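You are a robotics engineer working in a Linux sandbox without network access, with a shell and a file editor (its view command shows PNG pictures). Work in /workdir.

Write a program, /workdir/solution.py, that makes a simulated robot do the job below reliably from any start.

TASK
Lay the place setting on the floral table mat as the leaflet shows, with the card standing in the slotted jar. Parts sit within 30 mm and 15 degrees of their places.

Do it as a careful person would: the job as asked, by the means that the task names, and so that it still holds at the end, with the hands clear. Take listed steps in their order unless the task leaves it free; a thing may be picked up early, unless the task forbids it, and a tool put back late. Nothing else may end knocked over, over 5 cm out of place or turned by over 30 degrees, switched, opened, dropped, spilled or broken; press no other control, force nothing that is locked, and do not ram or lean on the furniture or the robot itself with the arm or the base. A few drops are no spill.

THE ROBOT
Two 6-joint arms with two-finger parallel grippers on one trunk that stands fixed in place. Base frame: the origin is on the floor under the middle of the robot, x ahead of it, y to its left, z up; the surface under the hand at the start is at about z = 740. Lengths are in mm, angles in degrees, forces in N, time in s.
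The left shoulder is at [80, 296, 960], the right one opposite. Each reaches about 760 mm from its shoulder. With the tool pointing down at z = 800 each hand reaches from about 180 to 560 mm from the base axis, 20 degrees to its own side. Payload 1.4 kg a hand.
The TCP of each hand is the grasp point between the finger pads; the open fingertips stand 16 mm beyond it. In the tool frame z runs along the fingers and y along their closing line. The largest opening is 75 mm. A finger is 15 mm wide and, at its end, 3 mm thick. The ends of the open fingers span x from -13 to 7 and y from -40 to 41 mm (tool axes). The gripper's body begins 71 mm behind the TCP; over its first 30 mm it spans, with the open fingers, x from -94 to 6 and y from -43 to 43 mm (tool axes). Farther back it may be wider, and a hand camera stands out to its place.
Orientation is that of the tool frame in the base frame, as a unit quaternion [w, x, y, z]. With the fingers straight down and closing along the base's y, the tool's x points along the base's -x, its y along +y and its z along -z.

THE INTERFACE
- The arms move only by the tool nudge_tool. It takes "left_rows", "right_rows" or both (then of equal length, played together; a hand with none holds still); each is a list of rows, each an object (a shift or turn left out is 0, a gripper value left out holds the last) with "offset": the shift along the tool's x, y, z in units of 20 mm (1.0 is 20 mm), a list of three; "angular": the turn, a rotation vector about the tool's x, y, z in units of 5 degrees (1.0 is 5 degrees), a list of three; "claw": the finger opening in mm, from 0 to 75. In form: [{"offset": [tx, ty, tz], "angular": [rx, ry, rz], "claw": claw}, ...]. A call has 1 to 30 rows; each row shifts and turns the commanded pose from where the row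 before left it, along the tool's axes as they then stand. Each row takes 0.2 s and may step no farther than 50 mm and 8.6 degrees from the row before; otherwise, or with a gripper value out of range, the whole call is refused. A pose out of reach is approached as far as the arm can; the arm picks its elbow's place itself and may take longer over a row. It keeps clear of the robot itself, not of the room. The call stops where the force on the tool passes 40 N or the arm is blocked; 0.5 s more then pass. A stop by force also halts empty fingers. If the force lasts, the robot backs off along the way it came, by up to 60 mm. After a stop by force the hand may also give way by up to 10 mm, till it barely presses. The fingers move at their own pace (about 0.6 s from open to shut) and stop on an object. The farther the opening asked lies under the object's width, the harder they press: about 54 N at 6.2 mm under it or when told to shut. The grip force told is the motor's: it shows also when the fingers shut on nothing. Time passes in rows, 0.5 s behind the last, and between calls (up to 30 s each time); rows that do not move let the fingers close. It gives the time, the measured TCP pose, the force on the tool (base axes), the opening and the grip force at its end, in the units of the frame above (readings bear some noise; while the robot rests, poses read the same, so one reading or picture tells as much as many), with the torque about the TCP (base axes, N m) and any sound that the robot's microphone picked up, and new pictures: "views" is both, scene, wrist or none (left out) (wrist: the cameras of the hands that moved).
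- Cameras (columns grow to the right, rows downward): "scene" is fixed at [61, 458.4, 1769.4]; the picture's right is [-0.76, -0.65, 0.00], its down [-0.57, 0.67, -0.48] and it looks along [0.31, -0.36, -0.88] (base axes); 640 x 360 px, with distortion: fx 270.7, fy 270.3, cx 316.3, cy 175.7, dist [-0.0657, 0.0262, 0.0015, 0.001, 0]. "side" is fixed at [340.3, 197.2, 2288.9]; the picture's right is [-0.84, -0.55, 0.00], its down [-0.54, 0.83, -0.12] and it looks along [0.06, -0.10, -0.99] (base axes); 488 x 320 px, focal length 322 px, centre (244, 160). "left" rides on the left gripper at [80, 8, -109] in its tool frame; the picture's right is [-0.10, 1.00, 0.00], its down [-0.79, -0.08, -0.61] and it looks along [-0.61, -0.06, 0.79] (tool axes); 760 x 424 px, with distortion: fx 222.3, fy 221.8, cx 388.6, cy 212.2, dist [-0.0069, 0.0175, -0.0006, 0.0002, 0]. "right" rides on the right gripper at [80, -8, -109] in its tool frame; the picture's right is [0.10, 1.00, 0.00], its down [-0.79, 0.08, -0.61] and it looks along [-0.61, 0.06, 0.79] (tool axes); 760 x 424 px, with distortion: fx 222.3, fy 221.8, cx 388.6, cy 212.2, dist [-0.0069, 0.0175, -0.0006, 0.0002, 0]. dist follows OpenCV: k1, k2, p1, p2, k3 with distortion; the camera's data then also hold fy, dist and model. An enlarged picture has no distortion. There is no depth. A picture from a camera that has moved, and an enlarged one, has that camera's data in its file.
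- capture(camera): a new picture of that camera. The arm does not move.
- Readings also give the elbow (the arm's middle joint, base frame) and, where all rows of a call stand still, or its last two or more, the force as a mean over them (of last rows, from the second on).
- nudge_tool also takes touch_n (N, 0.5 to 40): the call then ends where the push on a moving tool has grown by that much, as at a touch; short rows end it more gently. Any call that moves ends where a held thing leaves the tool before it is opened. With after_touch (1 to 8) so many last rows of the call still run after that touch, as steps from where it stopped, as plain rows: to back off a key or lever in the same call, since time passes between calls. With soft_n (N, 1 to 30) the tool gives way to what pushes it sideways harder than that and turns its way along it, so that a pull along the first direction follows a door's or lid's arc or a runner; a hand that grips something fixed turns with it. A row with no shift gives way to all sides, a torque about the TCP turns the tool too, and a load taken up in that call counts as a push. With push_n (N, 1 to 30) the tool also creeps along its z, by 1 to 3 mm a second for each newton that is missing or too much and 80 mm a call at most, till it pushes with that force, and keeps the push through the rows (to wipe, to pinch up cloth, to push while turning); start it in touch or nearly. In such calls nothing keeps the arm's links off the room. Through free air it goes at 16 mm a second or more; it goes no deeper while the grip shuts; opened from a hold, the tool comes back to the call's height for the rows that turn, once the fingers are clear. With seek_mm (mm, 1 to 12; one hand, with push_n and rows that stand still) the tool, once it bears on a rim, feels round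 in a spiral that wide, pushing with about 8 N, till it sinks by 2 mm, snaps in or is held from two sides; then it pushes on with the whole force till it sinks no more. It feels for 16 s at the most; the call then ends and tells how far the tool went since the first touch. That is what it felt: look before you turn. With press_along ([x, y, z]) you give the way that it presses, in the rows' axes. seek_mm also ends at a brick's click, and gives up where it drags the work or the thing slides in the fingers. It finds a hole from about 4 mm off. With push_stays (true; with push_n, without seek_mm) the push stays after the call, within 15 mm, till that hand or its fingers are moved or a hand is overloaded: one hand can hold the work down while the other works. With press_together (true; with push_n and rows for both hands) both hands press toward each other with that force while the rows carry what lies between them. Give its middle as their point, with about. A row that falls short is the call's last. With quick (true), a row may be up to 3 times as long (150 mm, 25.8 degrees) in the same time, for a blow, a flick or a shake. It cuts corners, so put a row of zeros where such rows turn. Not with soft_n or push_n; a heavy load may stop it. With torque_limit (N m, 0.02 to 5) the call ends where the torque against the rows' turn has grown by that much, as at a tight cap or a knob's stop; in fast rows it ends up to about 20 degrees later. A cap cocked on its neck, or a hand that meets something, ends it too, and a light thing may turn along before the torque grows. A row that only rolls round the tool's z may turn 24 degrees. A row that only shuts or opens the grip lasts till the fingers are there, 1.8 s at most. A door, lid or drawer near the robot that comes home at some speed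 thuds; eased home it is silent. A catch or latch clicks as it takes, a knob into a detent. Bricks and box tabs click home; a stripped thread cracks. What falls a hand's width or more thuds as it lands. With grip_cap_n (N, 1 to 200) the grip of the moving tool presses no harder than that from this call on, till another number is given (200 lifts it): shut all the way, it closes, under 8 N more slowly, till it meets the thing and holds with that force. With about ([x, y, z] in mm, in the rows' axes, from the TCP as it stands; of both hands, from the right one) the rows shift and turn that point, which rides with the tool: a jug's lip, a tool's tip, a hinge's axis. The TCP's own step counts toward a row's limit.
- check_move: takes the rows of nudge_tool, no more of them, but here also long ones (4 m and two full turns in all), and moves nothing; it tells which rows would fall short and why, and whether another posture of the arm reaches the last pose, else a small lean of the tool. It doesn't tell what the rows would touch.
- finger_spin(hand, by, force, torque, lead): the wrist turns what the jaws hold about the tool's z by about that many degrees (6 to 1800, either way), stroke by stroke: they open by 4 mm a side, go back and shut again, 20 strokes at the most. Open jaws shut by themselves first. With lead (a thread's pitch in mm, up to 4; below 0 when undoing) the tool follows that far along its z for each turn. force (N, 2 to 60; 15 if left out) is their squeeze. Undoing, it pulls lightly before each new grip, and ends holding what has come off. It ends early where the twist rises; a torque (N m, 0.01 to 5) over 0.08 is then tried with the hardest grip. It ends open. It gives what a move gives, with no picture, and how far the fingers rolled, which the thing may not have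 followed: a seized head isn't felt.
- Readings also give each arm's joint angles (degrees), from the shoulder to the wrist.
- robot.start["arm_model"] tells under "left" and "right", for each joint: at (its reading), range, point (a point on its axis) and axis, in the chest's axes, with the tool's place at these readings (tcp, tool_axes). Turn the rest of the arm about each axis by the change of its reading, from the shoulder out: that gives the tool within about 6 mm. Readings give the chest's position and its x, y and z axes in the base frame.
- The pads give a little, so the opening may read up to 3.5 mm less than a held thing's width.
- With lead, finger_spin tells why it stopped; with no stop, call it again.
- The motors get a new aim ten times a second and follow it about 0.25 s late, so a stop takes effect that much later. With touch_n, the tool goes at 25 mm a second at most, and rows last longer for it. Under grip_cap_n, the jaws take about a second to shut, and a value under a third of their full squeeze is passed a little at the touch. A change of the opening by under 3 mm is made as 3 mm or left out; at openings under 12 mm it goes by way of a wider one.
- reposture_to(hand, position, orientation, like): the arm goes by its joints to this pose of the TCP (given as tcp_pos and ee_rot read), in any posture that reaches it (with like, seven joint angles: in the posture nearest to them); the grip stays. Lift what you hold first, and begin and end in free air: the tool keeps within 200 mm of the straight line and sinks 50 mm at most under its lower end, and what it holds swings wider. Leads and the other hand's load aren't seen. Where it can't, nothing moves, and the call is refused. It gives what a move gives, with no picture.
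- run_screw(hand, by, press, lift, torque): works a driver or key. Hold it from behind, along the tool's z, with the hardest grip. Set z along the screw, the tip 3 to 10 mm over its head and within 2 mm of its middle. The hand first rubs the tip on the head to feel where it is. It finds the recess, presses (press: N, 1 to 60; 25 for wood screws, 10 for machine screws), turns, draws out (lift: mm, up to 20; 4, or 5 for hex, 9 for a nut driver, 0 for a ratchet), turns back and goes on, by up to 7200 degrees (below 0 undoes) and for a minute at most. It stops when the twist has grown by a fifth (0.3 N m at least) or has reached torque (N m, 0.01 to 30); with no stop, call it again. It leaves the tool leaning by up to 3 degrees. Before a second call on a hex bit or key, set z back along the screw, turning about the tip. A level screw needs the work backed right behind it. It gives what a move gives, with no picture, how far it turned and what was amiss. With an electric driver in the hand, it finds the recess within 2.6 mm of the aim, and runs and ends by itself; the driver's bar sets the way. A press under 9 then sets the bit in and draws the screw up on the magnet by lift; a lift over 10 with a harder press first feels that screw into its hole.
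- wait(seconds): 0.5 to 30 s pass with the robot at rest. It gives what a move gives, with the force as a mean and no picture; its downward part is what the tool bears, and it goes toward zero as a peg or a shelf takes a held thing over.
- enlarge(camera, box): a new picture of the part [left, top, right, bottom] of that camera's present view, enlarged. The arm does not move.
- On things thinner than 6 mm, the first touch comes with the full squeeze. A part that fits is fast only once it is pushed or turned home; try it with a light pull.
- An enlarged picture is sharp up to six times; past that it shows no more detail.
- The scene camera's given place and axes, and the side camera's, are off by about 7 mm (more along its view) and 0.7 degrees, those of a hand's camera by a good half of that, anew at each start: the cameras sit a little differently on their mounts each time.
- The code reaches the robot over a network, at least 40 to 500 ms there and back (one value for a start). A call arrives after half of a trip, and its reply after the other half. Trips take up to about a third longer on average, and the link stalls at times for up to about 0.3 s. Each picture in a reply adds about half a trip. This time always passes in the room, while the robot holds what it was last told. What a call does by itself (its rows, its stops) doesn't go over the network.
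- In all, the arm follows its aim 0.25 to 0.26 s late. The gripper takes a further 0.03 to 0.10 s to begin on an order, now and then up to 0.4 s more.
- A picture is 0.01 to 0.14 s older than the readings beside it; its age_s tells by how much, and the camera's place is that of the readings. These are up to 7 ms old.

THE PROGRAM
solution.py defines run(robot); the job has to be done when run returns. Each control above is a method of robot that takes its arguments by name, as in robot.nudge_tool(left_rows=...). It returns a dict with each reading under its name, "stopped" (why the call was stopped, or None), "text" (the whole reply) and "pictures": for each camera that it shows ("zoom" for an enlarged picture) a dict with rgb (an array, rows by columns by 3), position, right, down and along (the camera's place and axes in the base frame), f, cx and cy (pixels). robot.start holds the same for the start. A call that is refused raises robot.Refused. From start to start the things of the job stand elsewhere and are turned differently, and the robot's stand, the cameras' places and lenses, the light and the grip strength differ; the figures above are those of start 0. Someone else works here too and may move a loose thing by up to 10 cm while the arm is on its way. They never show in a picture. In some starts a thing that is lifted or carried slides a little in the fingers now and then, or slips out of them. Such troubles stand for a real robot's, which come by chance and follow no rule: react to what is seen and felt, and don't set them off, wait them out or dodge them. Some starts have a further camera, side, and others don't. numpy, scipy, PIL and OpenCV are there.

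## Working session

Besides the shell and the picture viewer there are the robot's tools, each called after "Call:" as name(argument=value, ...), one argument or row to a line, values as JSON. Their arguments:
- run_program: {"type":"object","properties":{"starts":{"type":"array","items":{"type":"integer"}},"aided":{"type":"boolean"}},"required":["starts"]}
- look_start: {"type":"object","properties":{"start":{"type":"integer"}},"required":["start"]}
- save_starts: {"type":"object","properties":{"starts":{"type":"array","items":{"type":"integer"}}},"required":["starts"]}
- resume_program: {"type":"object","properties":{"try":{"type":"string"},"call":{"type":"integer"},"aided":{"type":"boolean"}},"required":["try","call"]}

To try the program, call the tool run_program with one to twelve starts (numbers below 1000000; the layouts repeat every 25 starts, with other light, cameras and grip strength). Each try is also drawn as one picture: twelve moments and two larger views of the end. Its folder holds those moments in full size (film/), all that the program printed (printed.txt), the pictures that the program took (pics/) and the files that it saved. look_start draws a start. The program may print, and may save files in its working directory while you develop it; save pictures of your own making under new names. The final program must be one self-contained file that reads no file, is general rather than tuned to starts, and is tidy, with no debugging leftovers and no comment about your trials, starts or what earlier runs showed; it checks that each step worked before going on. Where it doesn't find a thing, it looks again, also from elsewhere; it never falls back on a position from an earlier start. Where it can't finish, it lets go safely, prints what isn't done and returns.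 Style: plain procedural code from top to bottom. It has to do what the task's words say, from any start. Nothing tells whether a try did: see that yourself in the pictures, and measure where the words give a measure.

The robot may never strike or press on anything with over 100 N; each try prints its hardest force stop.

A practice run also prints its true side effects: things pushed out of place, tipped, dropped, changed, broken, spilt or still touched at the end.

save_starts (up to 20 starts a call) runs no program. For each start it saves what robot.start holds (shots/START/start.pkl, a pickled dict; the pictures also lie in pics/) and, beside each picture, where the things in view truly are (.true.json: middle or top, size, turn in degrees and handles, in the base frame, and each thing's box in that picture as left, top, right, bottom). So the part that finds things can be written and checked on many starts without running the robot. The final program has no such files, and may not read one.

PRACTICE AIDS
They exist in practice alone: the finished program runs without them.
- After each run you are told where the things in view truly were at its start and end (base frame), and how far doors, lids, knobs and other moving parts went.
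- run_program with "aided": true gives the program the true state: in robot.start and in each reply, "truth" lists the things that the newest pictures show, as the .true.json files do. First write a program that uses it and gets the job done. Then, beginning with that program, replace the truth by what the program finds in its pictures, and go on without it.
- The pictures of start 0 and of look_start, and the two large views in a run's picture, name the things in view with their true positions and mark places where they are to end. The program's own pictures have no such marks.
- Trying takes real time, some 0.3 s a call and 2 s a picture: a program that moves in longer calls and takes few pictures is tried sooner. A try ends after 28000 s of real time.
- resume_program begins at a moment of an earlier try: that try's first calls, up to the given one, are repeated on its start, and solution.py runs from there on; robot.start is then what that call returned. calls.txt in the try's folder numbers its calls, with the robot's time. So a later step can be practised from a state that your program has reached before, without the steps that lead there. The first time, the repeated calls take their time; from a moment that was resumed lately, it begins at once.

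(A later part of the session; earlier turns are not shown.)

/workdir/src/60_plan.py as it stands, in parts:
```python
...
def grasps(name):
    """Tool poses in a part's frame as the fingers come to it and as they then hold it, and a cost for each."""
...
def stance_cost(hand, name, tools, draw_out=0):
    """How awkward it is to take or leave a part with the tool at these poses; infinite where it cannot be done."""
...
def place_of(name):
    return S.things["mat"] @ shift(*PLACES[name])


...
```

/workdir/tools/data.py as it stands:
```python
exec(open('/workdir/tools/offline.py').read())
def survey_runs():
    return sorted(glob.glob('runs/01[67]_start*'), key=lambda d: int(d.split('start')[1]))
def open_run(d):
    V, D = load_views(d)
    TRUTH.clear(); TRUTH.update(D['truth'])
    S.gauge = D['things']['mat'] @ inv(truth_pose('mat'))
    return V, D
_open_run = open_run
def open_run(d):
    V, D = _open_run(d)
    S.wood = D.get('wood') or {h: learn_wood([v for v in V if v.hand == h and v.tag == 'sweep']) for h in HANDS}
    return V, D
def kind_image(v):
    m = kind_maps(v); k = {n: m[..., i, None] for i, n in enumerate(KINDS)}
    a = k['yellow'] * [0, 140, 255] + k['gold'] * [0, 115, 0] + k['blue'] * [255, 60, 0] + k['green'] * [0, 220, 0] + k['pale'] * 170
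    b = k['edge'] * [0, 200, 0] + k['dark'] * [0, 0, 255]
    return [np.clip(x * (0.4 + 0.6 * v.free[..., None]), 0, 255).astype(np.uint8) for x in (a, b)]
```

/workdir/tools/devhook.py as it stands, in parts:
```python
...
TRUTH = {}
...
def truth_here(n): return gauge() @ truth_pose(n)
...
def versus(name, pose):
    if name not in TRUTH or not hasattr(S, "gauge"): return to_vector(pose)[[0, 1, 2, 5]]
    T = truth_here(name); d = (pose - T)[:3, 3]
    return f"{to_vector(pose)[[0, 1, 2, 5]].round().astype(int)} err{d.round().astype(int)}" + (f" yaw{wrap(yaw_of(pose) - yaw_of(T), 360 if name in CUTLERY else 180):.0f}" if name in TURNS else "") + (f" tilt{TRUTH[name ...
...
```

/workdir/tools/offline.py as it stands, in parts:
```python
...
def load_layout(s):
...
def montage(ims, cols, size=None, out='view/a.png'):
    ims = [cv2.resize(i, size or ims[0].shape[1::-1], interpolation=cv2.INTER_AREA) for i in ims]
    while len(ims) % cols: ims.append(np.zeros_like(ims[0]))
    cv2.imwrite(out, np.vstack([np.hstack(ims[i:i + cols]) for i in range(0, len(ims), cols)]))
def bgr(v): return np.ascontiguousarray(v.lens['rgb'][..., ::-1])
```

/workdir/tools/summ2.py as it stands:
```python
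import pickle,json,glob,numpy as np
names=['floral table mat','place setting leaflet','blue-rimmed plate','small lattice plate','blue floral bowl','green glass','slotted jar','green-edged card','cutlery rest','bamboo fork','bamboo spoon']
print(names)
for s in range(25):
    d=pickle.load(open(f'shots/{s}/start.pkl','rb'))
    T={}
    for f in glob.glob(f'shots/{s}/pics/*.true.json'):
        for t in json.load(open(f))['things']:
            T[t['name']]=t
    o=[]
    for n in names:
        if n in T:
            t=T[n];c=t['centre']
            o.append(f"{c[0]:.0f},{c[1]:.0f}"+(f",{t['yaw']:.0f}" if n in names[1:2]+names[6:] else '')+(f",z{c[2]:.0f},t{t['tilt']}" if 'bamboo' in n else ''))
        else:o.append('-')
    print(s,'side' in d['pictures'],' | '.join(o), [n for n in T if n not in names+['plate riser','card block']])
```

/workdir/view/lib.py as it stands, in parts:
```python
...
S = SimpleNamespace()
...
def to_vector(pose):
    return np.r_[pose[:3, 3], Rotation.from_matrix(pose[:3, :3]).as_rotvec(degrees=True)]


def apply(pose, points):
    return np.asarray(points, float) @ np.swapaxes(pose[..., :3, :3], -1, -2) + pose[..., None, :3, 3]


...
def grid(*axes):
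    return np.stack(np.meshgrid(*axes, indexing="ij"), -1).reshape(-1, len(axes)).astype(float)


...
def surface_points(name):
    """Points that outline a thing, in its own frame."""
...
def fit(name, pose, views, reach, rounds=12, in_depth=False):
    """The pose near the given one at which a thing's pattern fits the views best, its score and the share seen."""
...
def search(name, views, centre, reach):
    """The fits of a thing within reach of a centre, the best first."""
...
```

```bash
cd /workdir; grep -v '^#' runs/020_start27/log.txt | cut -c1-170; for s in 27 28 29 39 40 43 44; do echo == $s; grep -E "FAILED|NONE|NO VIEW|False|cpu|leant|blocked|left the tool|force" runs/020_start$s/log.txt | cut -c1-200 | head -12; done
```

```text
calibration 24.258250658 [0.2, 0.25, 0.19, 0.15, 0.11, 0.17, 0.22, 0.23, 0.24, 0.18, 0.18, 0.33, 0.17, 0.23, 0.14, 0.13]
left [ 0.   0.1  0.2  0.7  0.5  0.9 -1.6 -0.8 -0.5  0.  -1.1  0.  -1.9 -0.6 -3.  -0.1 -0.3  0.   0.   0.   0.3  0.7]
right [-0.   0.2  0.3  1.7  1.1 -0.6  1.6  0.8 -0.1 -0.3 -0.9 -0.  -2.6  2.5  4.8  0.  -0.2 -0.   0.   0.   0.2  0.6]
gauge [-5.6 -1.1  0.   0.   0.  -0.1]
search @60 leaflet v10 0.75 seen0.9 [595   8 740   3] err[-1  0  0] yaw0 next[0.39] (3s)
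search @60 big plate v10 0.89 seen0.9 [261 363 770   0] err[0 1 0] next[] (1s)
search @60 small plate v10 0.59 seen1.0 [ 303 -325  770    0] err[ 0 -1  0] next[] (1s)
search @60 bowl v10 0.80 seen1.0 [ 581 -340  740    0] err[-1 -1  0] next[] (1s)
search @60 glass v10 0.77 seen1.0 [ 490 -542  740    0] err[-1  1  0] next[] (1s)
search @60 rest v10 0.82 seen1.0 [544 496 740   1] err[-1  1  0] yaw1 next[0.53] (1s)
search @60 jar v10 0.70 seen1.0 [480 352 740  34] err[0 0 0] yaw2 next[] (1s)
search @60 card v10 0.64 seen1.0 [567 296 747  -7] err[ 1 -1  0] yaw-0 next[0.37] (2s)
search @60 spoon v10 0.69 seen1.0 [634 465 746 -85] err[-4  2  7] yaw0 next[0.5] (5s)
search @64 spoon v2 0.78 seen1.0 [638 465 744 -86] err[0 1 5] yaw-1 next[0.6] (3s)
search @64 fork v10 0.58 seen1.0 [517 499 760 -90] err[0 0 3] yaw-0 next[0.52] (6s)
search @68 fork v2 0.60 seen1.0 [519 497 761 -90] err[ 1 -2  3] yaw-0 next[0.42] (3s)
search @72 big plate v2 0.85 seen0.8 [261 361 770   0] err[0 0 0] next[] (1s)
plan_move @72 big plate   r c  52 last q[ 52  72  78 -45 -36  68]->[ 11  63  86  18 -75  -3] mis0 at[ 79. -95.  15.] out50 (8s)
glance @77 big plate 0.94 seen0.7 moved[-1.  2.] [261 363 770   0] err[-1  2  0] (0s)
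take @79 big plate True width 3.2 (0s)
search @89 big plate v2 0.76 seen1.0 [335   9 745   0] err[-2 -1  0] next[] (0s)
glance @90 mat 0.77 seen0.5 moved[-2.  1.] [359  -1 745   0] err[-2  1  0] yaw-0 (0s)
lay @90 big plate DONE off [-5. 11.  0.  0.] (12s)
search @94 small plate v2 0.69 seen1.0 [ 302 -324  770    0] err[-2  0  0] next[] (1s)
plan_move @94 small plate l c   3 last q[-50  67  79 -22  44 -66]->[ -9  43 126  -6  60 -20] mis0 at[16. 92. 14.] out0 (2s)
glance @98 small plate 0.75 seen0.9 moved[1. 0.] [ 302 -323  770    0] err[-1  0  0] (0s)
take @100 small plate True width 3.8 (0s)
search @110 small plate v2 0.59 seen1.0 [336   9 749  10] err[ 0 -2  0] next[] (1s)
glance @111 mat 0.64 seen0.4 moved[-1. -0.] [360  -2 745   0] err[-1  0  0] yaw0 (0s)
lay @111 small plate DONE off [-5. 10.  0. 10.] (6s)
search @116 bowl v2 0.81 seen1.0 [ 580 -341  740    0] err[-2 -1  0] next[] (1s)
plan_move @116 bowl        r c   2 last q[-14  42  93  28  -8  68]->[ 31  27 114  25 -15  43] mis0 at[-61. -11.  58.] out0 (10s)
glance @121 bowl 0.83 seen0.9 moved[2. 2.] [ 581 -339  740    0] err[0 0 0] (0s)
take @124 bowl True width 6.1 (0s)
search @135 bowl v2 0.57 seen1.0 [348  -1 753  70] err[-1  0  0] next[] (0s)
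glance @136 mat 0.94 seen0.5 moved[1. 0.] [361  -2 745   0] err[1 0 0] yaw0 (0s)
lay @136 bowl DONE off [ 7.  1.  0. 70.] (14s)
search @141 spoon v2 0.78 seen1.0 [639 463 741 -87] err[ 2 -1  2] yaw-2 next[0.55] (3s)
plan_move @141 spoon       l c  47 via [391. 198. 180.] q[ 16  72  44  41 -18 -79]->[ -8  27 129  -1  14 -15] mis0 at[-5. -4. 20.] out0 (13s)
glance @143 spoon 0.83 seen1.0 moved[-3.  3.] [637 466 740 -85] err[-1  2  0] yaw-0 (0s)
take @147 spoon True width 11.9 (0s)
search @156 spoon v2 0.83 seen1.0 [ 389  200  745 -179] err[-1  2  0] yaw-0 next[0.33] (4s)
plan_move @156 spoon       l c  14 last q[-13  52  84  54   2 -15]->[-71  67  53  55 -10 108] mis0 at[-12.   0.  17.] out0 (6s)
glance @159 spoon 0.79 seen1.0 moved[1. 1.] [ 390  201  745 -179] err[0 3 0] yaw0 (0s)
take @163 spoon True width 11.6 (0s)
search @174 spoon v2 0.76 seen1.0 [ 309 -182  747    0] err[-1  1  3] yaw0 next[0.27] (4s)
glance @175 mat 0.66 seen0.4 moved[-0. -1.] [360  -2 745   0] err[ 0 -1  0] yaw0 (0s)
lay @175 spoon DONE off [-1.  0.  0.  0.] (35s)
search @180 fork v2 0.62 seen1.0 [519 499 759 -90] err[1 0 2] yaw-0 next[0.4] (4s)
plan_move @180 fork        l c  33 last q[ 12  67  57  61 -24 102]->[-16  45 103  50  14 -12] mis0 at[-5.  2. 18.] out0 (2s)
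glance @186 fork 0.50 seen1.0 moved[1. 1.] [519 500 755 -90] err[ 2  1 -2] yaw0 (0s)
take @190 fork True width 11.9 (0s)
search @199 fork v2 0.57 seen1.0 [314 179 741   0] err[ 3  0 -4] yaw0 next[0.4] (2s)
glance @200 mat 0.96 seen0.6 moved[ 0. -3.] [361  -5 745   0] err[ 0 -3  0] yaw-0 (0s)
lay @200 fork DONE off [2. 1. 0. 0.] (11s)
search @205 glass v2 0.68 seen1.0 [ 489 -542  740    0] err[-2  0  0] next[] (0s)
plan_move @205 glass       r c   3 last q[-35  56  59  63  -1  96]->[11 45 79 55 -2 82] mis0 at[ 0.  0. 78.] out0 (15s)
glance @209 glass 0.70 seen1.0 moved[ 0. -1.] [ 490 -543  740    0] err[-2 -1  0] (0s)
take @212 glass True width 59.2 (0s)
search @223 glass v2 0.58 seen1.0 [ 480 -172  745    0] err[-1  0  0] next[] (1s)
glance @224 mat 0.61 seen0.4 moved[ 1. -3.] [361  -5 745   0] err[ 1 -3  0] yaw0 (0s)
lay @224 glass DONE off [-0.  1.  0.  0.] (19s)
search @229 jar v2 0.84 seen1.0 [480 352 740  32] err[0 1 0] yaw0 next[] (1s)
plan_move @229 jar         l c   1 last q[ 1 47 90 43 -1 88]->[-23  49  85  46   0  96] mis0 at[ 0.  0. 25.] out0 (3s)
glance @232 jar 0.82 seen1.0 moved[ 1. -3.] [481 349 740  32] err[ 1 -2  0] yaw0 (0s)
take @235 jar True width 44.7 (0s)
search @243 jar v2 0.63 seen1.0 [479 168 745   0] err[-1 -2  0] yaw1 next[0.36] (1s)
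glance @244 mat 0.87 seen0.6 moved[-1. -1.] [360  -3 745   0] err[-1 -1  0] yaw-0 (0s)
lay @244 jar DONE off [-2.  1.  0.  0.] (8s)
search @248 card v2 0.67 seen1.0 [569 297 747  -7] err[3 0 0] yaw0 next[] (1s)
plan_move @248 card        l c   8 last q[-5 65 47 68 -1 91]->[-23  48  73  59   0  67] mis0 at[ 0.  0. 52.] out0 (1s)
glance @252 card 0.50 seen1.0 moved[-4. -5.] [565 292 747  -7] err[-1 -4  0] yaw0 (0s)
take @255 card True width 0.6 (0s)
glance @258 jar 0.61 seen1.0 moved[ 2. -0.] [481 168 745   0] err[ 1 -3  0] yaw1 (0s)
slot_card @261 True (0s)
search @267 card v2 0.70 seen1.0 [480 171 777   0] err[0 0 2] yaw0 next[] (1s)
glance @268 mat 0.73 seen0.5 moved[-1.  0.] [360  -2 745   0] err[-1  0  0] yaw0 (0s)
lay @268 card DONE off [-1.  4.  2.  0.] (8s)
search @274 mat v3 0.96 seen0.9 [361  -2 745   0] err[1 0 0] yaw0 next[0.31] (1s)
search @278 card v2 0.56 seen1.0 [480 171 777   1] err[ 0 -1  2] yaw1 next[] (1s)
out_of_place @278 [] (7s)
cpu 180.760902968
== 27
cpu 180.760902968
== 28
cpu 173.005321343
== 29
come_to @204 FAILED (0s)
cpu 189.301624135
== 39
#182 t576 l n1 [689.9 475.8 774.9] miss [16.2  5.6 23.5] q [  20.   80.   32.   38.    5. -103.] F [0.6, 0.1, -0.2] op 0.0 38.9  stopped in row 1 (left hand): the held thing left the tool; the command
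take @185 fork False width 30.0 (0s)
cpu 243.677604181
== 40
#175 t485 l n30 [531.5 472.2 809. ] miss [77.9 41.7 25.5] q [ 11.  47.  83.  27. -35. -39.] F [-1.3, 0.6, -0.2] op 0.0 34.5  stopped in row 25 (left hand): the held thing left the tool; the commanded 
carry @176 FAILED (0s)
cpu 228.749458199
== 43
search @242 card v2 NONE (1s)
cpu 178.241016295
== 44
come_to @226 FAILED (0s)
cpu 233.229834923
```

```bash
cd /workdir; for s in 29 39 40 43 44; do echo == $s; grep -nE -B5 -A9 "FAILED|NONE|NO VIEW|False" <(grep -vE '^#' runs/020_start$s/log.txt) | cut -c1-190 | head -24; done; grep -E "^#(17[0-9]|18[0-5]) " runs/020_start39/log.txt | cut -c1-260; grep -E "^#(17[0-9]|18[0-2]) " runs/020_start40/log.txt | cut -c1-260
```

```text
== 29
54-glance @195 mat 0.89 seen0.5 moved[ 3. -2.] [384 -99 745   0] err[ 3 -2  0] yaw0 (0s)
55-lay @195 fork DONE off [-1. -0.  0.  0.] (13s)
56-search @200 glass v2 0.63 seen1.0 [ 379 -644  740    0] err[-4  2  0] next[] (0s)
57-plan_move @200 glass       r c   2 last q[-53  50  71  63   1  97]->[-2 45 79 60  0 88] mis0 at[ 0.  0. 78.] out0 (13s)
58-glance @204 glass 0.06 seen1.0 moved[-2. 10.] [ 377 -634  740    0] err[-18 -40   0] (0s)
59:come_to @204 FAILED (0s)
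60-search @208 glass v2 0.59 seen1.0 [ 392 -595  740    0] err[-2  0  0] next[] (0s)
61-search @212 glass v2 0.61 seen1.0 [ 392 -596  740    0] err[-2 -2  0] next[] (0s)
62-plan_move @212 glass       r c   2 last q[-47  45  80  59   1  92]->[-2 45 79 60  0 88] mis0 at[ 0.  0. 78.] out0 (17s)
63-glance @215 glass 0.64 seen1.0 moved[ 0. -1.] [ 393 -597  740    0] err[-2 -3  0] (0s)
64-take @218 glass True width 59.3 (0s)
65-search @227 glass v2 0.57 seen1.0 [ 502 -267  745   50] err[ 1 -2  0] next[] (1s)
66-glance @228 mat none (0s)
67-lay @228 glass DONE off [ 1.  0.  0. 50.] (38s)
68-search @233 jar v2 0.63 seen1.0 [689 189 740 -93] err[ 1 -5  0] yaw1 next[] (2s)
== 39
47-glance @170 mat 0.93 seen0.6 moved[-1. -0.] [364  48 745   0] err[-1  0  0] yaw-0 (0s)
48-lay @170 spoon DONE off [-2.  0.  0.  1.] (37s)
49-search @175 fork v2 0.84 seen1.0 [676 526 741  96] err[ 1 -1  2] yaw-0 next[0.43] (3s)
50-plan_move @175 fork        l c  98 last q[  20   80   33   42    4 -103]->[  0  31 129  33  24   5] mis30 at[-55.   6.  19.] out0 (56s)
51-glance @178 fork 0.66 seen0.4 moved[-1.  3.] [675 529 740  95] err[0 2 0] yaw-1 (0s)
52:take @185 fork False width 30.0 (0s)
53-search @189 fork v2 0.83 seen1.0 [667 522 749 126] err[-1  0  9] yaw-0 next[0.42] (3s)
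54-plan_move @189 fork        l c  59 via [445. 448. 120.] q[27 81 32 36 39 80]->[ 33  36 123   0  43  95] mis0 at[ 3.  6. 20.] out0 (11s)
55-glance @192 fork 0.81 seen0.8 moved[ 3. -2.] [670 520 745 126] err[ 2 -2  5] yaw-0 (0s)
56-take @196 fork True width 11.6 (0s)
57-search @204 fork v2 0.75 seen1.0 [447 449 741 119] err[ 1 -1  2] yaw-1 next[0.39] (4s)
58-plan_move @204 fork        l c   4 last q[ 25  47  92  42   0 -93]->[-13  28 126  27   0 -12] mis0 at[-10.   0.  16.] out0 (7s)
59-glance @208 fork 0.91 seen0.9 moved[-3.  5.] [445 454 740 120] err[-2  4  0] yaw-0 (0s)
60-take @212 fork True width 11.6 (0s)
61-search @221 fork v2 0.67 seen1.0 [312 227 744   0] err[ 1  0 -1] yaw0 next[0.43] (4s)
== 40
44-lay @162 spoon DONE off [ 1. -1.  0.  4.] (11s)
45-search @166 fork v2 0.78 seen1.0 [ 641  531  744 -169] err[ 0 -1  1] yaw-0 tilt2 next[0.44] (4s)
46-plan_move @166 fork        l c  36 via [452. 407. -89.] q[20 76 42 21  1 13]->[  7  51  88  47 -41 -81] mis0 at[-23.   2.  18.] out0 (10s)
47-glance @170 fork 0.69 seen0.7 moved[7. 1.] [ 647  533  740 -169] err[ 7  0 -4] yaw-1 tilt2 (0s)
48-take @174 fork True width 11.7 (0s)
49:carry @176 FAILED (0s)
50-search @182 fork v2 0.77 seen1.0 [ 543  471  757 -132] err[ 0 -2 -2] yaw-1 tilt10 next[0.4] (3s)
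51-search @186 fork v2 0.73 seen1.0 [ 543  471  756 -131] err[ 0 -1 -2] yaw-0 tilt10 next[0.42] (4s)
52-plan_move @186 fork        l c  59 via [452. 407. -89.] q[ 26  58  69  36  12 -29]->[ 15  33 121   6 -14 -75] mis0 at[-5. -4. 20.] out0 (10s)
53-glance @188 fork 0.79 seen1.0 moved[2. 3.] [ 545  474  752 -132] err[ 3  2 -7] yaw-1 tilt10 (0s)
54-take @192 fork True width 12.2 (0s)
55-search @200 fork v2 0.75 seen1.0 [453 402 740 -89] err[-2  0  0] yaw0 next[0.48] (2s)
56-plan_move @200 fork        l c   5 last q[10 45 97 41  2 99]->[-12  29 124  30   2 -12] mis0 at[-10.   0.  16.] out0 (5s)
57-glance @202 fork 0.76 seen1.0 moved[ 2. -1.] [455 401 740 -89] err[ 0 -1  0] yaw-0 (0s)
58-take @206 fork True width 11.5 (0s)
== 43
65-glance @227 jar none (0s)
66-take @229 jar True width 44.6 (0s)
67-search @237 jar v2 0.64 seen1.0 [492  56 745   0] err[-2 -1  0] yaw1 next[] (1s)
68-glance @238 mat 0.62 seen0.4 moved[-2.  1.] [ 367 -106  745    0] err[-2  1  0] yaw0 (0s)
69-lay @238 jar DONE off [ 2. -6.  0.  0.] (5s)
70:search @242 card v2 NONE (1s)
71-search @248 card v3 0.27 seen1.0 [531 303 747 -92] err[-42  98   0] yaw-83 tilt2 next[0.26] (2s)
72-search @265 card v8 0.58 seen1.0 [574 206 747  -9] err[2 1 0] yaw-0 tilt2 next[0.37] (3s)
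73-search @270 card v2 0.43 seen1.0 [571 206 747  -9] err[-1  1  0] yaw-1 tilt2 next[] (2s)
74-plan_move @270 card        l c   6 last q[-11  63  50  65  13  89]->[-30  51  65  53  12  60] mis0 at[ 0.  0. 52.] out0 (2s)
75-glance @276 card 0.33 seen1.0 moved[-1. -5.] [571 201 747  -8] err[-2 -4  0] yaw0 tilt2 (0s)
76-take @279 card True width 0.5 (0s)
77-glance @282 jar 0.59 seen1.0 moved[ 1. -2.] [493  54 745   0] err[-1 -3  0] yaw1 (0s)
78-slot_card @289 True (0s)
79-search @295 card v2 0.58 seen1.0 [496  56 776   1] err[ 0 -1  2] yaw0 tilt1 next[] (0s)
== 44
61-glance @219 mat none (0s)
62-lay @219 glass DONE off [-1.  3.  0. -0.] (16s)
63-search @224 jar v2 0.86 seen1.0 [535 289 740  22] err[0 0 0] yaw1 next[] (1s)
64-plan_move @224 jar         l c   1 last q[  4  53  78  49   1 -97]->[-11  49  83  47   2 -91] mis0 at[ 0.  0. 25.] out0 (3s)
65-glance @226 jar -0.00 seen1.0 moved[-2.  2.] [533 291 740  24] err[ 87 -31   0] yaw6 (0s)
66:come_to @226 FAILED (0s)
67-search @230 jar v2 0.30 seen0.9 [526 250 740 -89] err[ 80 -72   0] yaw74 next[0.2] (1s)
68-search @237 jar v3 0.72 seen1.0 [447 323 740  17] err[1 1 0] yaw-0 next[] (1s)
69-search @241 jar v2 0.77 seen1.0 [445 323 740  17] err[-1  1  0] yaw-0 next[] (1s)
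70-plan_move @241 jar         l c   1 last q[ 11  37 109  35   1 -96]->[ -11   48   86   46    2 -101] mis0 at[ 0.  0. 25.] out0 (3s)
71-glance @244 jar 0.91 seen1.0 moved[ 2. -2.] [447 321 740  19] err[ 1 -1  0] yaw2 (0s)
72-take @247 jar True width 44.5 (0s)
73-search @255 jar v2 0.62 seen1.0 [496 172 745   1] err[ 0 -1  0] yaw0 next[] (1s)
74-glance @256 mat none (0s)
75-lay @256 jar DONE off [-2. -1.  0.  0.] (18s)
#170 enlarge {'camera': 'right', 'box': [1, 0, 760, 424]}
#171 t522 r n18 [ 257.6 -388.8 1008.4] miss [0.5 0.7 0.7] q [-25. -12. 108.  72.   0.   0.] F [0.5, 1.1, -0.7] op 25.7 0.2   
#172 t526 l n15 [713.  478.7 888.5] miss [-1.3 -1.2  0.1] q [  5.  68.  51.   7. -29.  95.] F [-5.6, 0.0, 0.2] op 29.7 0.1   
#173 enlarge {'camera': 'left', 'box': [0, 0, 570, 318]}
#174 t529 l n5 [638.2 509.7 922.8] miss [-0.5  0.5  1. ] q [ 21.  40.  87.   1.  17. 105.] F [2.9, 1.9, -1.7] op 29.7 0.0   
#175 enlarge {'camera': 'left', 'box': [6, 0, 428, 236]}
#176 t566 l n29 [656.1 461.6 801.9] miss [-0.  -1.8  2.1] q [  20.   67.   49.   38.    4. -103.] F [1.8, 1.4, 0.4] op 29.7 0.0   
#177 t568 l n2 [655.1 463.9 799.5] miss [-1.   0.5 -0.3] q [  20.   67.   49.   39.    4. -103.] F [-0.5, -0.7, -0.2] op 29.7 0.1   
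#178 enlarge {'camera': 'left', 'box': [177, 65, 602, 302]}
#179 t570 l n1 [652.7 467.1 798.7] miss [-1.6  0.6 -1.2] q [  21.   67.   49.   39.    4. -102.] F [4.4, 2.0, -1.2] op 29.7 0.1   
#180 t572 l n6 [671.  472.4 767.2] miss [-2.7  2.2  7.8] q [  21.   79.   34.   43.    4. -103.] F [-5.4, -2.4, 1.6] op 29.7 0.3   
#181 t574 l n4 [680.  472.8 765.4] miss [ 6.3  2.6 14. ] q [  20.   80.   34.   40.    4. -103.] F [-1.6, -1.6, 3.4] op 19.7 0.5   
#182 t576 l n1 [689.9 475.8 774.9] miss [16.2  5.6 23.5] q [  20.   80.   32.   38.    5. -103.] F [0.6, 0.1, -0.2] op 0.0 38.9  stopped in row 1 (left hand): the held thing left the tool; the commanded pose is now the measured one 
#183 reposture_to {'hand': 'left', 'position': [693.4000000000001, 476.2, 769.1000000000001], 'like': [-20.5, 79.9, 0.0, 32.3, 38.2, 85.3, 102.9], 'orientation': [-0.16706625490771146, 0.8453352418983002, -0.4671852757000074, 0.19807855372291538]}
#184 t578 l n1 [690.6 476.3 776.8] miss [0.7 0.5 1.9] q [  20.   80.   32.   38.    5. -103.] F [0.0, -0.8, 1.1] op 30.0 0.1   
#185 t580 l n7 [652.6 466.4 795.4] miss [-1.7 -0.1 -4.5] q [  21.   68.   49.   39.    4. -102.] F [-4.1, -1.2, -0.8] op 30.0 0.1   
#170 enlarge {'camera': 'left', 'box': [0, 0, 760, 424]}
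#171 t474 l n1 [640.5 523.1 788.8] miss [-1.3 -1.6 -2.7] q [20. 64. 58. 17.  1. 13.] F [-1.9, -0.8, -0.3] op 30.4 0.1   
#172 t476 l n6 [670.2 534.4 760.6] miss [-0.1 -1.3  2.2] q [20. 79. 36. 25.  1. 13.] F [-4.9, -1.7, 2.0] op 30.4 0.2   
#173 t478 l n5 [672.6 535.6 759.6] miss [ 2.2 -0.1  9.2] q [20. 79. 35. 24.  1. 13.] F [-3.2, -1.2, 1.9] op 20.6 0.1   
#174 t479 l n1 [675.1 536.3 759.7] miss [4.7 0.7 9.3] q [20. 79. 37. 22.  1. 13.] F [-0.1, -0.4, 1.7] op 11.7 50.0   
#175 t485 l n30 [531.5 472.2 809. ] miss [77.9 41.7 25.5] q [ 11.  47.  83.  27. -35. -39.] F [-1.3, 0.6, -0.2] op 0.0 34.5  stopped in row 25 (left hand): the held thing left the tool; the commanded pose is now the measured one 
#176 reposture_to {'hand': 'left', 'position': [529.8076717844252, 466.0830639322355, 802.817784199033], 'like': [-11.1, 47.4, 0.0, 83.2, 27.4, 124.9, 39.1], 'orientation': [0.24877509877746476, -0.44930427364277026, 0.8234259564209881, 0.2412598478959695]}
#177 t487 l n1 [532.7 472.4 809.6] miss [1.2 0.2 0.6] q [ 11.  47.  83.  27. -35. -39.] F [-0.3, 0.2, -0.2] op 30.0 0.0   
#178 t489 l n7 [519.8 442.6 840.6] miss [-2.4 -0.6 -1.5] q [  8.  42.  85.  34. -36. -43.] F [2.3, 0.8, -1.0] op 30.0 0.0   
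#179 t493 l n12 [552.1 469.8 899.2] miss [-1.3 -0.3 -2. ] q [  7.  46.  69.  43. -27.  44.] F [1.3, 0.5, 0.7] op 30.0 0.1   
#180 enlarge {'camera': 'left', 'box': [0, 44, 378, 255]}
#181 t496 l n8 [635.6 432.1 877.4] miss [-1.3 -0.3  0. ] q [  3.  66.  37.  60. -21.  91.] F [-3.6, -0.4, -0.4] op 30.0 0.0   
#182 enlarge {'camera': 'left', 'box': [0, 20, 495, 297]}
```

```bash
cd /workdir; cat /tmp/m1.py; cat > /tmp/a.py <<'E'
exec(open('/workdir/tools/data.py').read())
V,D=open_run('runs/020_start41')
print(S.wood)
ims=[]
for v in V[:10:]:
    if v.hand=='right': ims+= [bgr(v), kind_image(v)[0]]
montage(ims[:8],2,(640,357))
E
python3 /tmp/a.py
```

```text
exec(open('/workdir/tools/offline.py').read())
V,D=load_views(sys.argv[1])
sel=[v for v in V if v.tag in sys.argv[2].split(',')]
montage([bgr(v) for v in sel],int(sys.argv[3]),(int(sys.argv[4]),int(sys.argv[4])*424//760))
{'right': array([0.3, 0.4], dtype=float32), 'left': array([0.3, 0.4], dtype=float32)}
```

View /workdir/view/a.png

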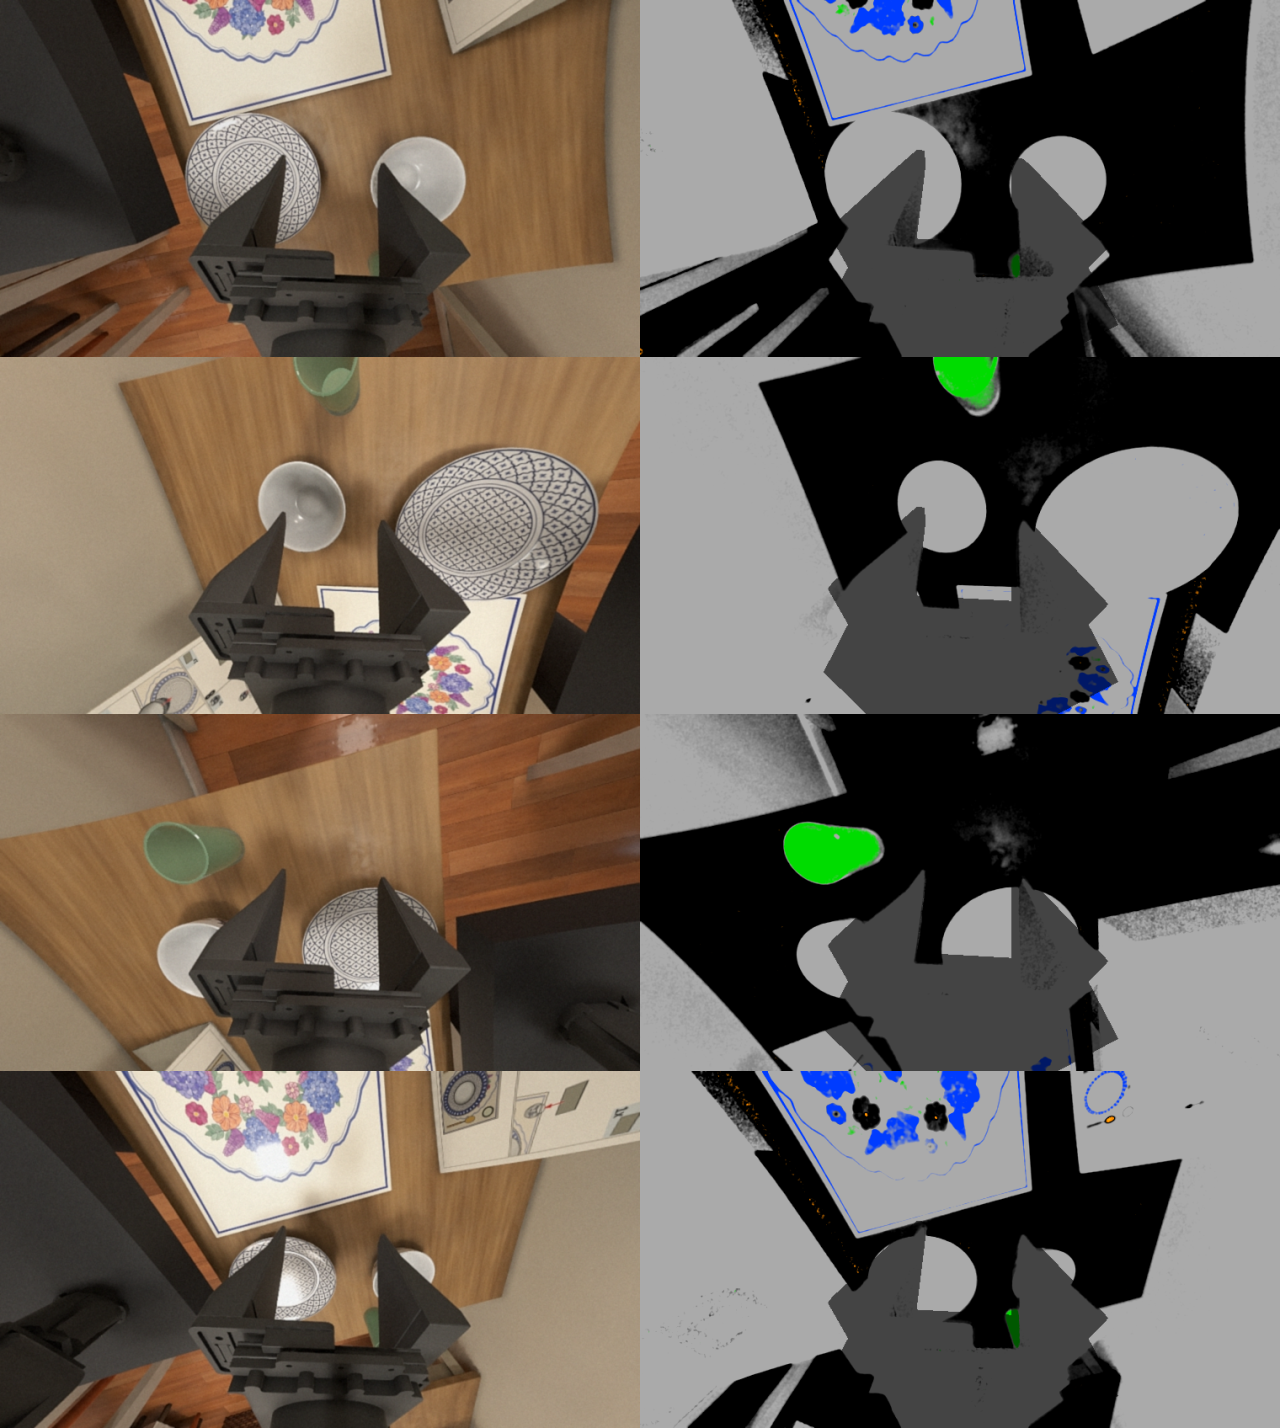

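```bash
cd /workdir; cat > /tmp/a.py <<'E'
exec(open('/workdir/tools/data.py').read())
for d in survey_runs()+sorted(glob.glob('runs/020*')):
    try: V,D=open_run(d)
    except Exception as e: print(d,e); continue
    sw=[v for v in V if v.tag=='sweep'][:10]
    if len(sw)<10 or 'leaflet' not in TRUTH: print(d,'few'); continue
    S.things={k:sw[0].things[k] for k in sw[0].things}
    T=truth_here('leaflet'); m=S.things['mat']
    f=fit('leaflet',T,sw,3)
    r=search('leaflet',sw,apply(m,[(230,0,0)])[0,:2],130)
    print(d, to_vector(inv(m)@T)[[0,1,5]], 'truth %.2f seen %.2f'%(f.score,f.seen), [(round(float(x.score),2), versus('leaflet',x.pose)[-28:]) for x in r])
E
python3 /tmp/a.py
```

```text
runs/017_start0 [252.7   6.7  -4. ] truth 0.78 seen 1.00 [(0.78, '740  -4] err[ 2 -1  0] yaw-0'), (0.55, ' 740  -3] err[ 5 31  0] yaw1')]
runs/016_start1 [245.5 -94.7   1. ] truth 0.63 seen 1.00 [(0.62, '40    1] err[ 3 -2  0] yaw-0'), (0.4, '  -3] err[ 12 156   0] yaw-4')]
runs/017_start2 [235.6  10.9   3. ] truth 0.82 seen 0.97 [(0.82, ' 740   3] err[ 1 -1  0] yaw0'), (0.44, '740   2] err[-2 76  0] yaw-1')]
runs/017_start3 [236.5   3.    0. ] truth 0.81 seen 0.97 [(0.81, '-44 740   1] err[0 1 0] yaw1'), (0.29, '  13] err[-11 -36   0] yaw12')]
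runs/017_start4 [263.6   3.6   2. ] truth 0.72 seen 0.99 [(0.72, '-92 740   3] err[3 1 0] yaw1'), (0.65, '    3] err[  4 -27   0] yaw1')]
runs/017_start6 [219.5   3.7  -1. ] truth 0.80 seen 1.00 [(0.8, ' 56 740  -1] err[1 0 0] yaw1'), (0.35, '  12] err[ 16 -21   0] yaw13')]
runs/017_start7 [253.5 -28.3  -1. ] truth 0.83 seen 0.98 [(0.83, '-26 740   0] err[4 1 0] yaw1'), (0.4, '  -8] err[-16  18   0] yaw-7')]
runs/017_start8 [221.9 -27.4   5. ] truth 0.68 seen 0.99 [(0.68, '-25 740   5] err[1 1 0] yaw0'), (0.31, '  -2] err[-16  50   0] yaw-8')]
runs/017_start9 [246.7  -1.7   4. ] truth 0.77 seen 0.98 [(0.77, '-54 740   4] err[1 0 0] yaw0'), (0.59, ' 740   4] err[-1 29  0] yaw0')]
runs/017_start10 [259.6  24.4  -2. ] truth 0.79 seen 0.91 [(0.8, '26 740  -3] err[1 3 0] yaw-0'), (0.43, '   9] err[-28 -13   0] yaw11')]
runs/017_start11 [232.7 -39.3  -4. ] truth 0.77 seen 0.99 [(0.76, '740  -4] err[ 2 -1  0] yaw-0'), (0.42, '740  -5] err[ 8 77  0] yaw-1')]
runs/017_start12 [262.5  -0.   -0. ] truth 0.76 seen 0.99 [(0.77, ' 740   0] err[ 2 -2  0] yaw0'), (0.46, '740  -1] err[ 3 85  0] yaw-1')]
runs/017_start13 [262.5   0.    0. ] truth 0.59 seen 0.87 [(0.6, '740   0] err[ 0 -2  0] yaw-0'), (0.25, '    9] err[-10 -49   0] yaw8')]
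runs/016_start22 [238.6  21.1  -3. ] truth 0.75 seen 0.99 [(0.76, '-25 740  -3] err[1 3 0] yaw0'), (0.4, '0   6] err[-12 -39   0] yaw9')]
runs/020_start27 [235.6  10.9   3. ] truth 0.75 seen 0.92 [(0.74, ' 740   3] err[-1  0  0] yaw0'), (0.34, '40 -14] err[32 39  0] yaw-17')]
runs/020_start28 [236.5   3.   -0. ] truth 0.83 seen 0.97 [(0.84, '-42 740   1] err[2 3 0] yaw1'), (0.47, '0   2] err[-18   3   0] yaw2')]
runs/020_start29 [263.6   3.6   2. ] truth 0.75 seen 1.00 [(0.74, '740   2] err[ 4 -4  0] yaw-0'), (0.41, '  -7] err[-21  12   0] yaw-9')]
runs/020_start39 [255.6  -5.1   3. ] truth 0.83 seen 0.99 [(0.83, '45 740   3] err[2 2 0] yaw-0'), (0.57, '  -6] err[-18  11   0] yaw-9')]
runs/020_start40 [265.5  20.    0. ] truth 0.79 seen 0.99 [(0.79, '81 740   0] err[3 1 0] yaw-0'), (0.5, '  -8] err[-21   9   0] yaw-9')]
runs/020_start41 [236.7 -15.1   9. ] truth 0.59 seen 0.89 [(0.57, ' 740  10] err[ 3 -5  0] yaw1'), (0.46, ' 740   9] err[-5 32  0] yaw1')]
runs/020_start43 [212.7   2.3   4. ] truth 0.85 seen 1.00 [(0.85, '7  740    4] err[2 0 0] yaw1'), (0.41, '740  -5] err[26  9  0] yaw-8')]
runs/020_start44 [262.5   0.    0. ] truth 0.76 seen 0.95 [(0.76, ' 3 740   0] err[0 0 0] yaw-0'), (0.46, '-10] err[-29  10   0] yaw-10')]
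```

```bash
cd /workdir; python3 tools/summ2.py; cat tools/plan_all.py
```

```text
['floral table mat', 'place setting leaflet', 'blue-rimmed plate', 'small lattice plate', 'blue floral bowl', 'green glass', 'slotted jar', 'green-edged card', 'cutlery rest', 'bamboo fork', 'bamboo spoon']
0 True 366,-50 | - | 298,396 | 328,-393 | 601,-420 | 587,-566 | 513,240,-85 | 580,249,-88 | 533,417,-82 | 506,416,-172,z764,t0 | 702,287,-30,z746,t0 []
1 True 416,-50 | - | 329,330 | 289,-454 | 541,-349 | 708,-473 | 581,233,-110 | 687,182,-111 | 600,418,-88 | 784,195,-57,z746,t0 | 568,407,-8,z764,t2 []
2 True 366,0 | 698,16,-87 | 266,363 | 310,-322 | 588,-337 | 498,-540 | 485,354,-58 | 571,299,-97 | 549,498,-90 | 522,501,180,z764,t0 | 642,466,-175,z746,t0 []
3 True 416,-50 | - | 305,315 | 278,-356 | 653,-407 | 411,-550 | 538,280,-103 | 645,265,-55 | 530,443,-95 | 504,448,175,z764,t0 | 637,475,147,z746,t0 []
4 True 366,-100 | 726,-93,-88 | 283,332 | 258,-454 | 493,-456 | 366,-649 | 675,191,176 | 539,226,-96 | 570,388,-90 | 543,390,180,z764,t0 | 691,404,-70,z749,t2 []
5 True 366,-50 | 721,-89,-89 | 328,353 | 257,-419 | 513,-355 | 692,-477 | 527,229,-111 | 607,208,-75 | 545,396,-90 | 518,399,180,z764,t0 | 655,314,170,z746,t0 []
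6 True 366,50 | - | 298,384 | 298,-300 | 497,-302 | 349,-480 | 535,337,-109 | 658,340,-85 | 616,515,-74 | 589,510,-164,z764,t0 | 660,565,-173,z754,t4 []
7 True 366,0 | - | 292,428 | 241,-366 | 512,-352 | 640,-409 | 481,295,115 | 604,254,-110 | 549,456,-104 | 570,475,-176,z764,t2 | 687,341,-6,z746,t0 []
8 True 366,0 | 684,-19,-85 | 273,429 | 297,-358 | 586,-365 | 601,-563 | 527,277,-86 | 638,271,-116 | 556,506,-103 | 530,515,167,z764,t0 | 640,504,-26,z746,t0 []
9 True 366,-50 | - | 307,369 | 247,-366 | 520,-401 | 418,-568 | 525,226,-104 | 600,261,-86 | 532,430,-89 | 648,393,177,z746,t0 | 559,434,-179,z764,t0 []
10 True 366,0 | - | 298,426 | 302,-419 | 537,-352 | 552,-497 | 682,323,-124 | 554,316,-123 | - | 456,215,-100,z751,t0 | 601,576,-57,z760,t15 []
11 True 366,0 | - | 260,349 | 317,-333 | 587,-384 | 538,-524 | 441,301,-100 | 611,290,-115 | 493,509,-103 | 467,517,167,z764,t0 | 557,512,3,z757,t6 []
12 True 366,0 | - | 252,439 | 249,-335 | 537,-330 | 610,-539 | 474,306,-62 | 605,303,-112 | 504,482,-103 | 509,216,-89,z751,t0 | 589,505,-34,z749,t3 []
13 True 366,-100 | 725,-100,-90 | 275,314 | 239,-468 | 529,-383 | 601,-571 | 538,187,-64 | 606,200,-90 | 551,345,-90 | 660,316,1,z746,t0 | 524,337,-17,z764,t3 []
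14 True 366,50 | - | 318,407 | 289,-357 | 505,-322 | 624,-468 | 536,336,-82 | 621,344,-113 | 558,513,-92 | 676,529,6,z746,t0 | 532,549,-179,z764,t2 []
15 True 366,50 | - | 290,446 | 241,-302 | 569,-300 | 434,-395 | 514,353,-56 | 612,361,-82 | 566,518,-92 | 636,523,101,z750,t2 | 511,256,90,z751,t0 []
16 True 366,-50 | 698,-50,-81 | 286,332 | 289,-397 | 527,-450 | 465,-600 | 619,511,-129 | 614,244,-88 | 516,378,-92 | 482,346,-15,z764,t2 | 700,288,-171,z746,t0 []
17 True 366,0 | 721,-68,-92 | 277,394 | 254,-368 | 494,-313 | 493,-451 | 540,316,-176 | 710,232,-103 | 539,450,-91 | 512,453,179,z764,t0 | 566,453,179,z764,t0 []
18 True 366,-100 | 675,-91,-86 | 325,352 | 271,-479 | 535,-430 | 474,-619 | 741,327,118 | 571,217,-94 | 561,378,-93 | 534,382,177,z764,t0 | 588,380,177,z764,t0 []
19 True 366,0 | - | 281,351 | 243,-392 | 516,-313 | 460,-505 | 523,286,-69 | 657,286,-93 | 571,461,-109 | 517,492,-18,z746,t0 | 672,408,-93,z749,t3 []
20 True 366,50 | - | 277,475 | 244,-301 | 626,-252 | 512,-455 | 517,359,-64 | 641,363,-107 | 539,537,-77 | 452,215,117,z751,t0 | 586,592,-5,z751,t10 []
21 True 366,50 | - | 327,490 | 275,-320 | 543,-291 | 550,-490 | 588,121,169 | 630,339,-94 | 556,501,-84 | 695,501,-66,z749,t2 | 333,266,81,z751,t0 []
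22 True 416,-50 | - | 301,375 | 291,-425 | 576,-366 | 636,-517 | 578,230,-74 | 675,308,-122 | 542,371,-94 | 782,326,-61,z746,t0 | 569,373,176,z764,t0 []
23 True 416,-100 | 722,-101,-87 | 302,308 | 318,-443 | 593,-451 | 729,-523 | 500,271,-100 | 725,185,-99 | 633,358,-82 | 706,396,97,z750,t2 | 458,85,-116,z751,t0 []
24 True 416,-50 | - | 301,342 | 325,-451 | 553,-415 | 621,-581 | 486,225,-86 | 695,220,-69 | - | 512,119,-93,z751,t0 | 715,383,-85,z749,t2 []
exec(open('/workdir/tools/offline.py').read())
starts = [int(a) for a in sys.argv[2:]] or range(25)
only = sys.argv[1].split(',')
for s in starts:
    load_layout(s)
    for name in ("big plate", "small plate", "bowl", "spoon", "fork", "glass", "jar", "card"):
        if only == ['all'] or name in only:
            for k in range(4):
                t = time.time()
                m = plan_move(name, *final_poses(name), steps=max(3 - k, 1) if name in ("fork", "spoon", "jar", "glass") else 1)
                print(s, describe(m) if m else name + " NONE", f"{time.time()-t:.1f}s", flush=True)
                if not m or m.last: break
                S.things[name] = m.goal
        S.things[name] = place_of(name)
```

```bash
cd /workdir; cat > /tmp/a.py <<'E'
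exec(open('/workdir/tools/offline.py').read())
import matplotlib; matplotlib.use('Agg')
import matplotlib.pyplot as plt
fig,ax=plt.subplots(1,2,figsize=(14,7))
for a,s in zip(ax,(1,22)):
    load_layout(s)
    for n in ("big plate","small plate","bowl","spoon"): S.things[n]=place_of(n)
    for n in S.things:
        if n in ('trunk','walls','table'): continue
        p=apply(S.things[n],surface_points(n))[:,:2]; h=cv2.convexHull(p.astype(np.float32))[:,0]; a.fill(-h[:,1],h[:,0],alpha=.3); a.text(-h[:,1].mean(),h[:,0].mean(),n)
    a.set_aspect('equal'); a.set_xlim(-560,0); a.set_ylim(380,920); a.grid()
    full=dict(S.things)
    o=grasps('fork')
    for gone in ((),('card',),('jar',),('card','jar'),('card','block'),('card','block','jar'),('card','block','jar','leaflet','rest')):
        S.things={k:v for k,v in full.items() if k not in gone}
        c=stance_cost('left','fork',S.things['fork']@o.come)+o.cost
        i=c.argmin()
        print(s,gone,np.isfinite(c).sum(),c.min().round(), o.hold[i][:3,3], o.hold[i][:3,2])
plt.savefig('view/a.png',dpi=70)
E
python3 /tmp/a.py
```

```text
Traceback (most recent call last):
  File "/tmp/a.py", line 2, in <module>
    import matplotlib; matplotlib.use('Agg')
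    ^^^^^^^^^^^^^^^^^
ModuleNotFoundError: No module named 'matplotlib'
```

```bash
cd /workdir; cat >> tools/offline.py <<'E'
def top_map(x0=380, x1=920, y0=0, y1=560, k=1.1, extra=()):
    im = np.full((int((x1 - x0) * k), int((y1 - y0) * k), 3), 255, np.uint8)
    px = lambda p: np.c_[(y1 - p[:, 1]) * k, (x1 - p[:, 0]) * k].astype(np.int32)
    for i, n in enumerate(S.things):
        if n in ('trunk', 'walls', 'unseen'): continue
        h = cv2.convexHull(px(apply(S.things[n], surface_points(n))))
        c = [int(v) for v in np.random.default_rng(i).integers(0, 200, 3)]
        cv2.polylines(im, [h], True, c, 1, cv2.LINE_AA); cv2.putText(im, n, tuple(int(v) for v in h[:, 0].mean(0)), 0, 0.4, c)
    for pts in extra:
        for p in px(pts): cv2.circle(im, tuple(int(v) for v in p), 1, (0, 0, 255), -1)
    return im
E
cat > /tmp/a.py <<'E'
exec(open('/workdir/tools/offline.py').read())
ims=[]
for s in (1,22):
    load_layout(s)
    for n in ("big plate","small plate","bowl","spoon"): S.things[n]=place_of(n)
    ims.append(top_map())
    full=dict(S.things)
    o=grasps('fork')
    for gone in ((),('card',),('jar',),('card','jar'),('card','block'),('card','block','jar'),('card','block','jar','leaflet','rest')):
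        S.things={k:v for k,v in full.items() if k not in gone}
        c=stance_cost('left','fork',S.things['fork']@o.come)+o.cost
        i=c.argmin()
        print(s,gone,np.isfinite(c).sum(),c.min().round(), o.hold[i][:3,3], o.hold[i][:3,2], to_vector(inv(o.hold[i])@o.come[i])[3:])
montage(ims,2)
E
python3 /tmp/a.py
```

```text
1 () 0 inf [-98.9   5.3  18.3] [ 0.8 -0.2 -0.6] [21.7 12.2 16.7]
1 ('card',) 0 inf [-98.9   5.3  18.3] [ 0.8 -0.2 -0.6] [21.7 12.2 16.7]
1 ('jar',) 0 inf [-98.9   5.3  18.3] [ 0.8 -0.2 -0.6] [21.7 12.2 16.7]
1 ('card', 'jar') 0 inf [-98.9   5.3  18.3] [ 0.8 -0.2 -0.6] [21.7 12.2 16.7]
1 ('card', 'block') 20 23.0 [-73.7   3.7  18. ] [ 0.8 -0.2 -0.6] [-0.  0. -0.]
1 ('card', 'block', 'jar') 20 23.0 [-73.7   3.7  18. ] [ 0.8 -0.2 -0.6] [-0.  0. -0.]
1 ('card', 'block', 'jar', 'leaflet', 'rest') 20 23.0 [-73.7   3.7  18. ] [ 0.8 -0.2 -0.6] [-0.  0. -0.]
22 () 2 111.0 [-26.9  -5.3  18.3] [ 0.8  0.2 -0.6] [ 21.7 -12.2  16.7]
22 ('card',) 5 87.0 [-26.9   5.3  18.3] [ 0.8 -0.2 -0.6] [10.9  6.1  8.3]
22 ('jar',) 2 111.0 [-26.9  -5.3  18.3] [ 0.8  0.2 -0.6] [ 21.7 -12.2  16.7]
22 ('card', 'jar') 9 32.0 [-48.    1.7  17.1] [ 0.8 -0.1 -0.6] [ 0.  0. -0.]
22 ('card', 'block') 45 45.0 [-91.2   6.1  20.2] [ 0.5 -0.3 -0.8] [ 0. -0.  0.]
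22 ('card', 'block', 'jar') 82 12.0 [-48.    1.7  17.1] [ 0.8 -0.1 -0.6] [ 0.  0. -0.]
22 ('card', 'block', 'jar', 'leaflet', 'rest') 113 12.0 [-48.    1.7  17.1] [ 0.8 -0.1 -0.6] [ 0.  0. -0.]
```

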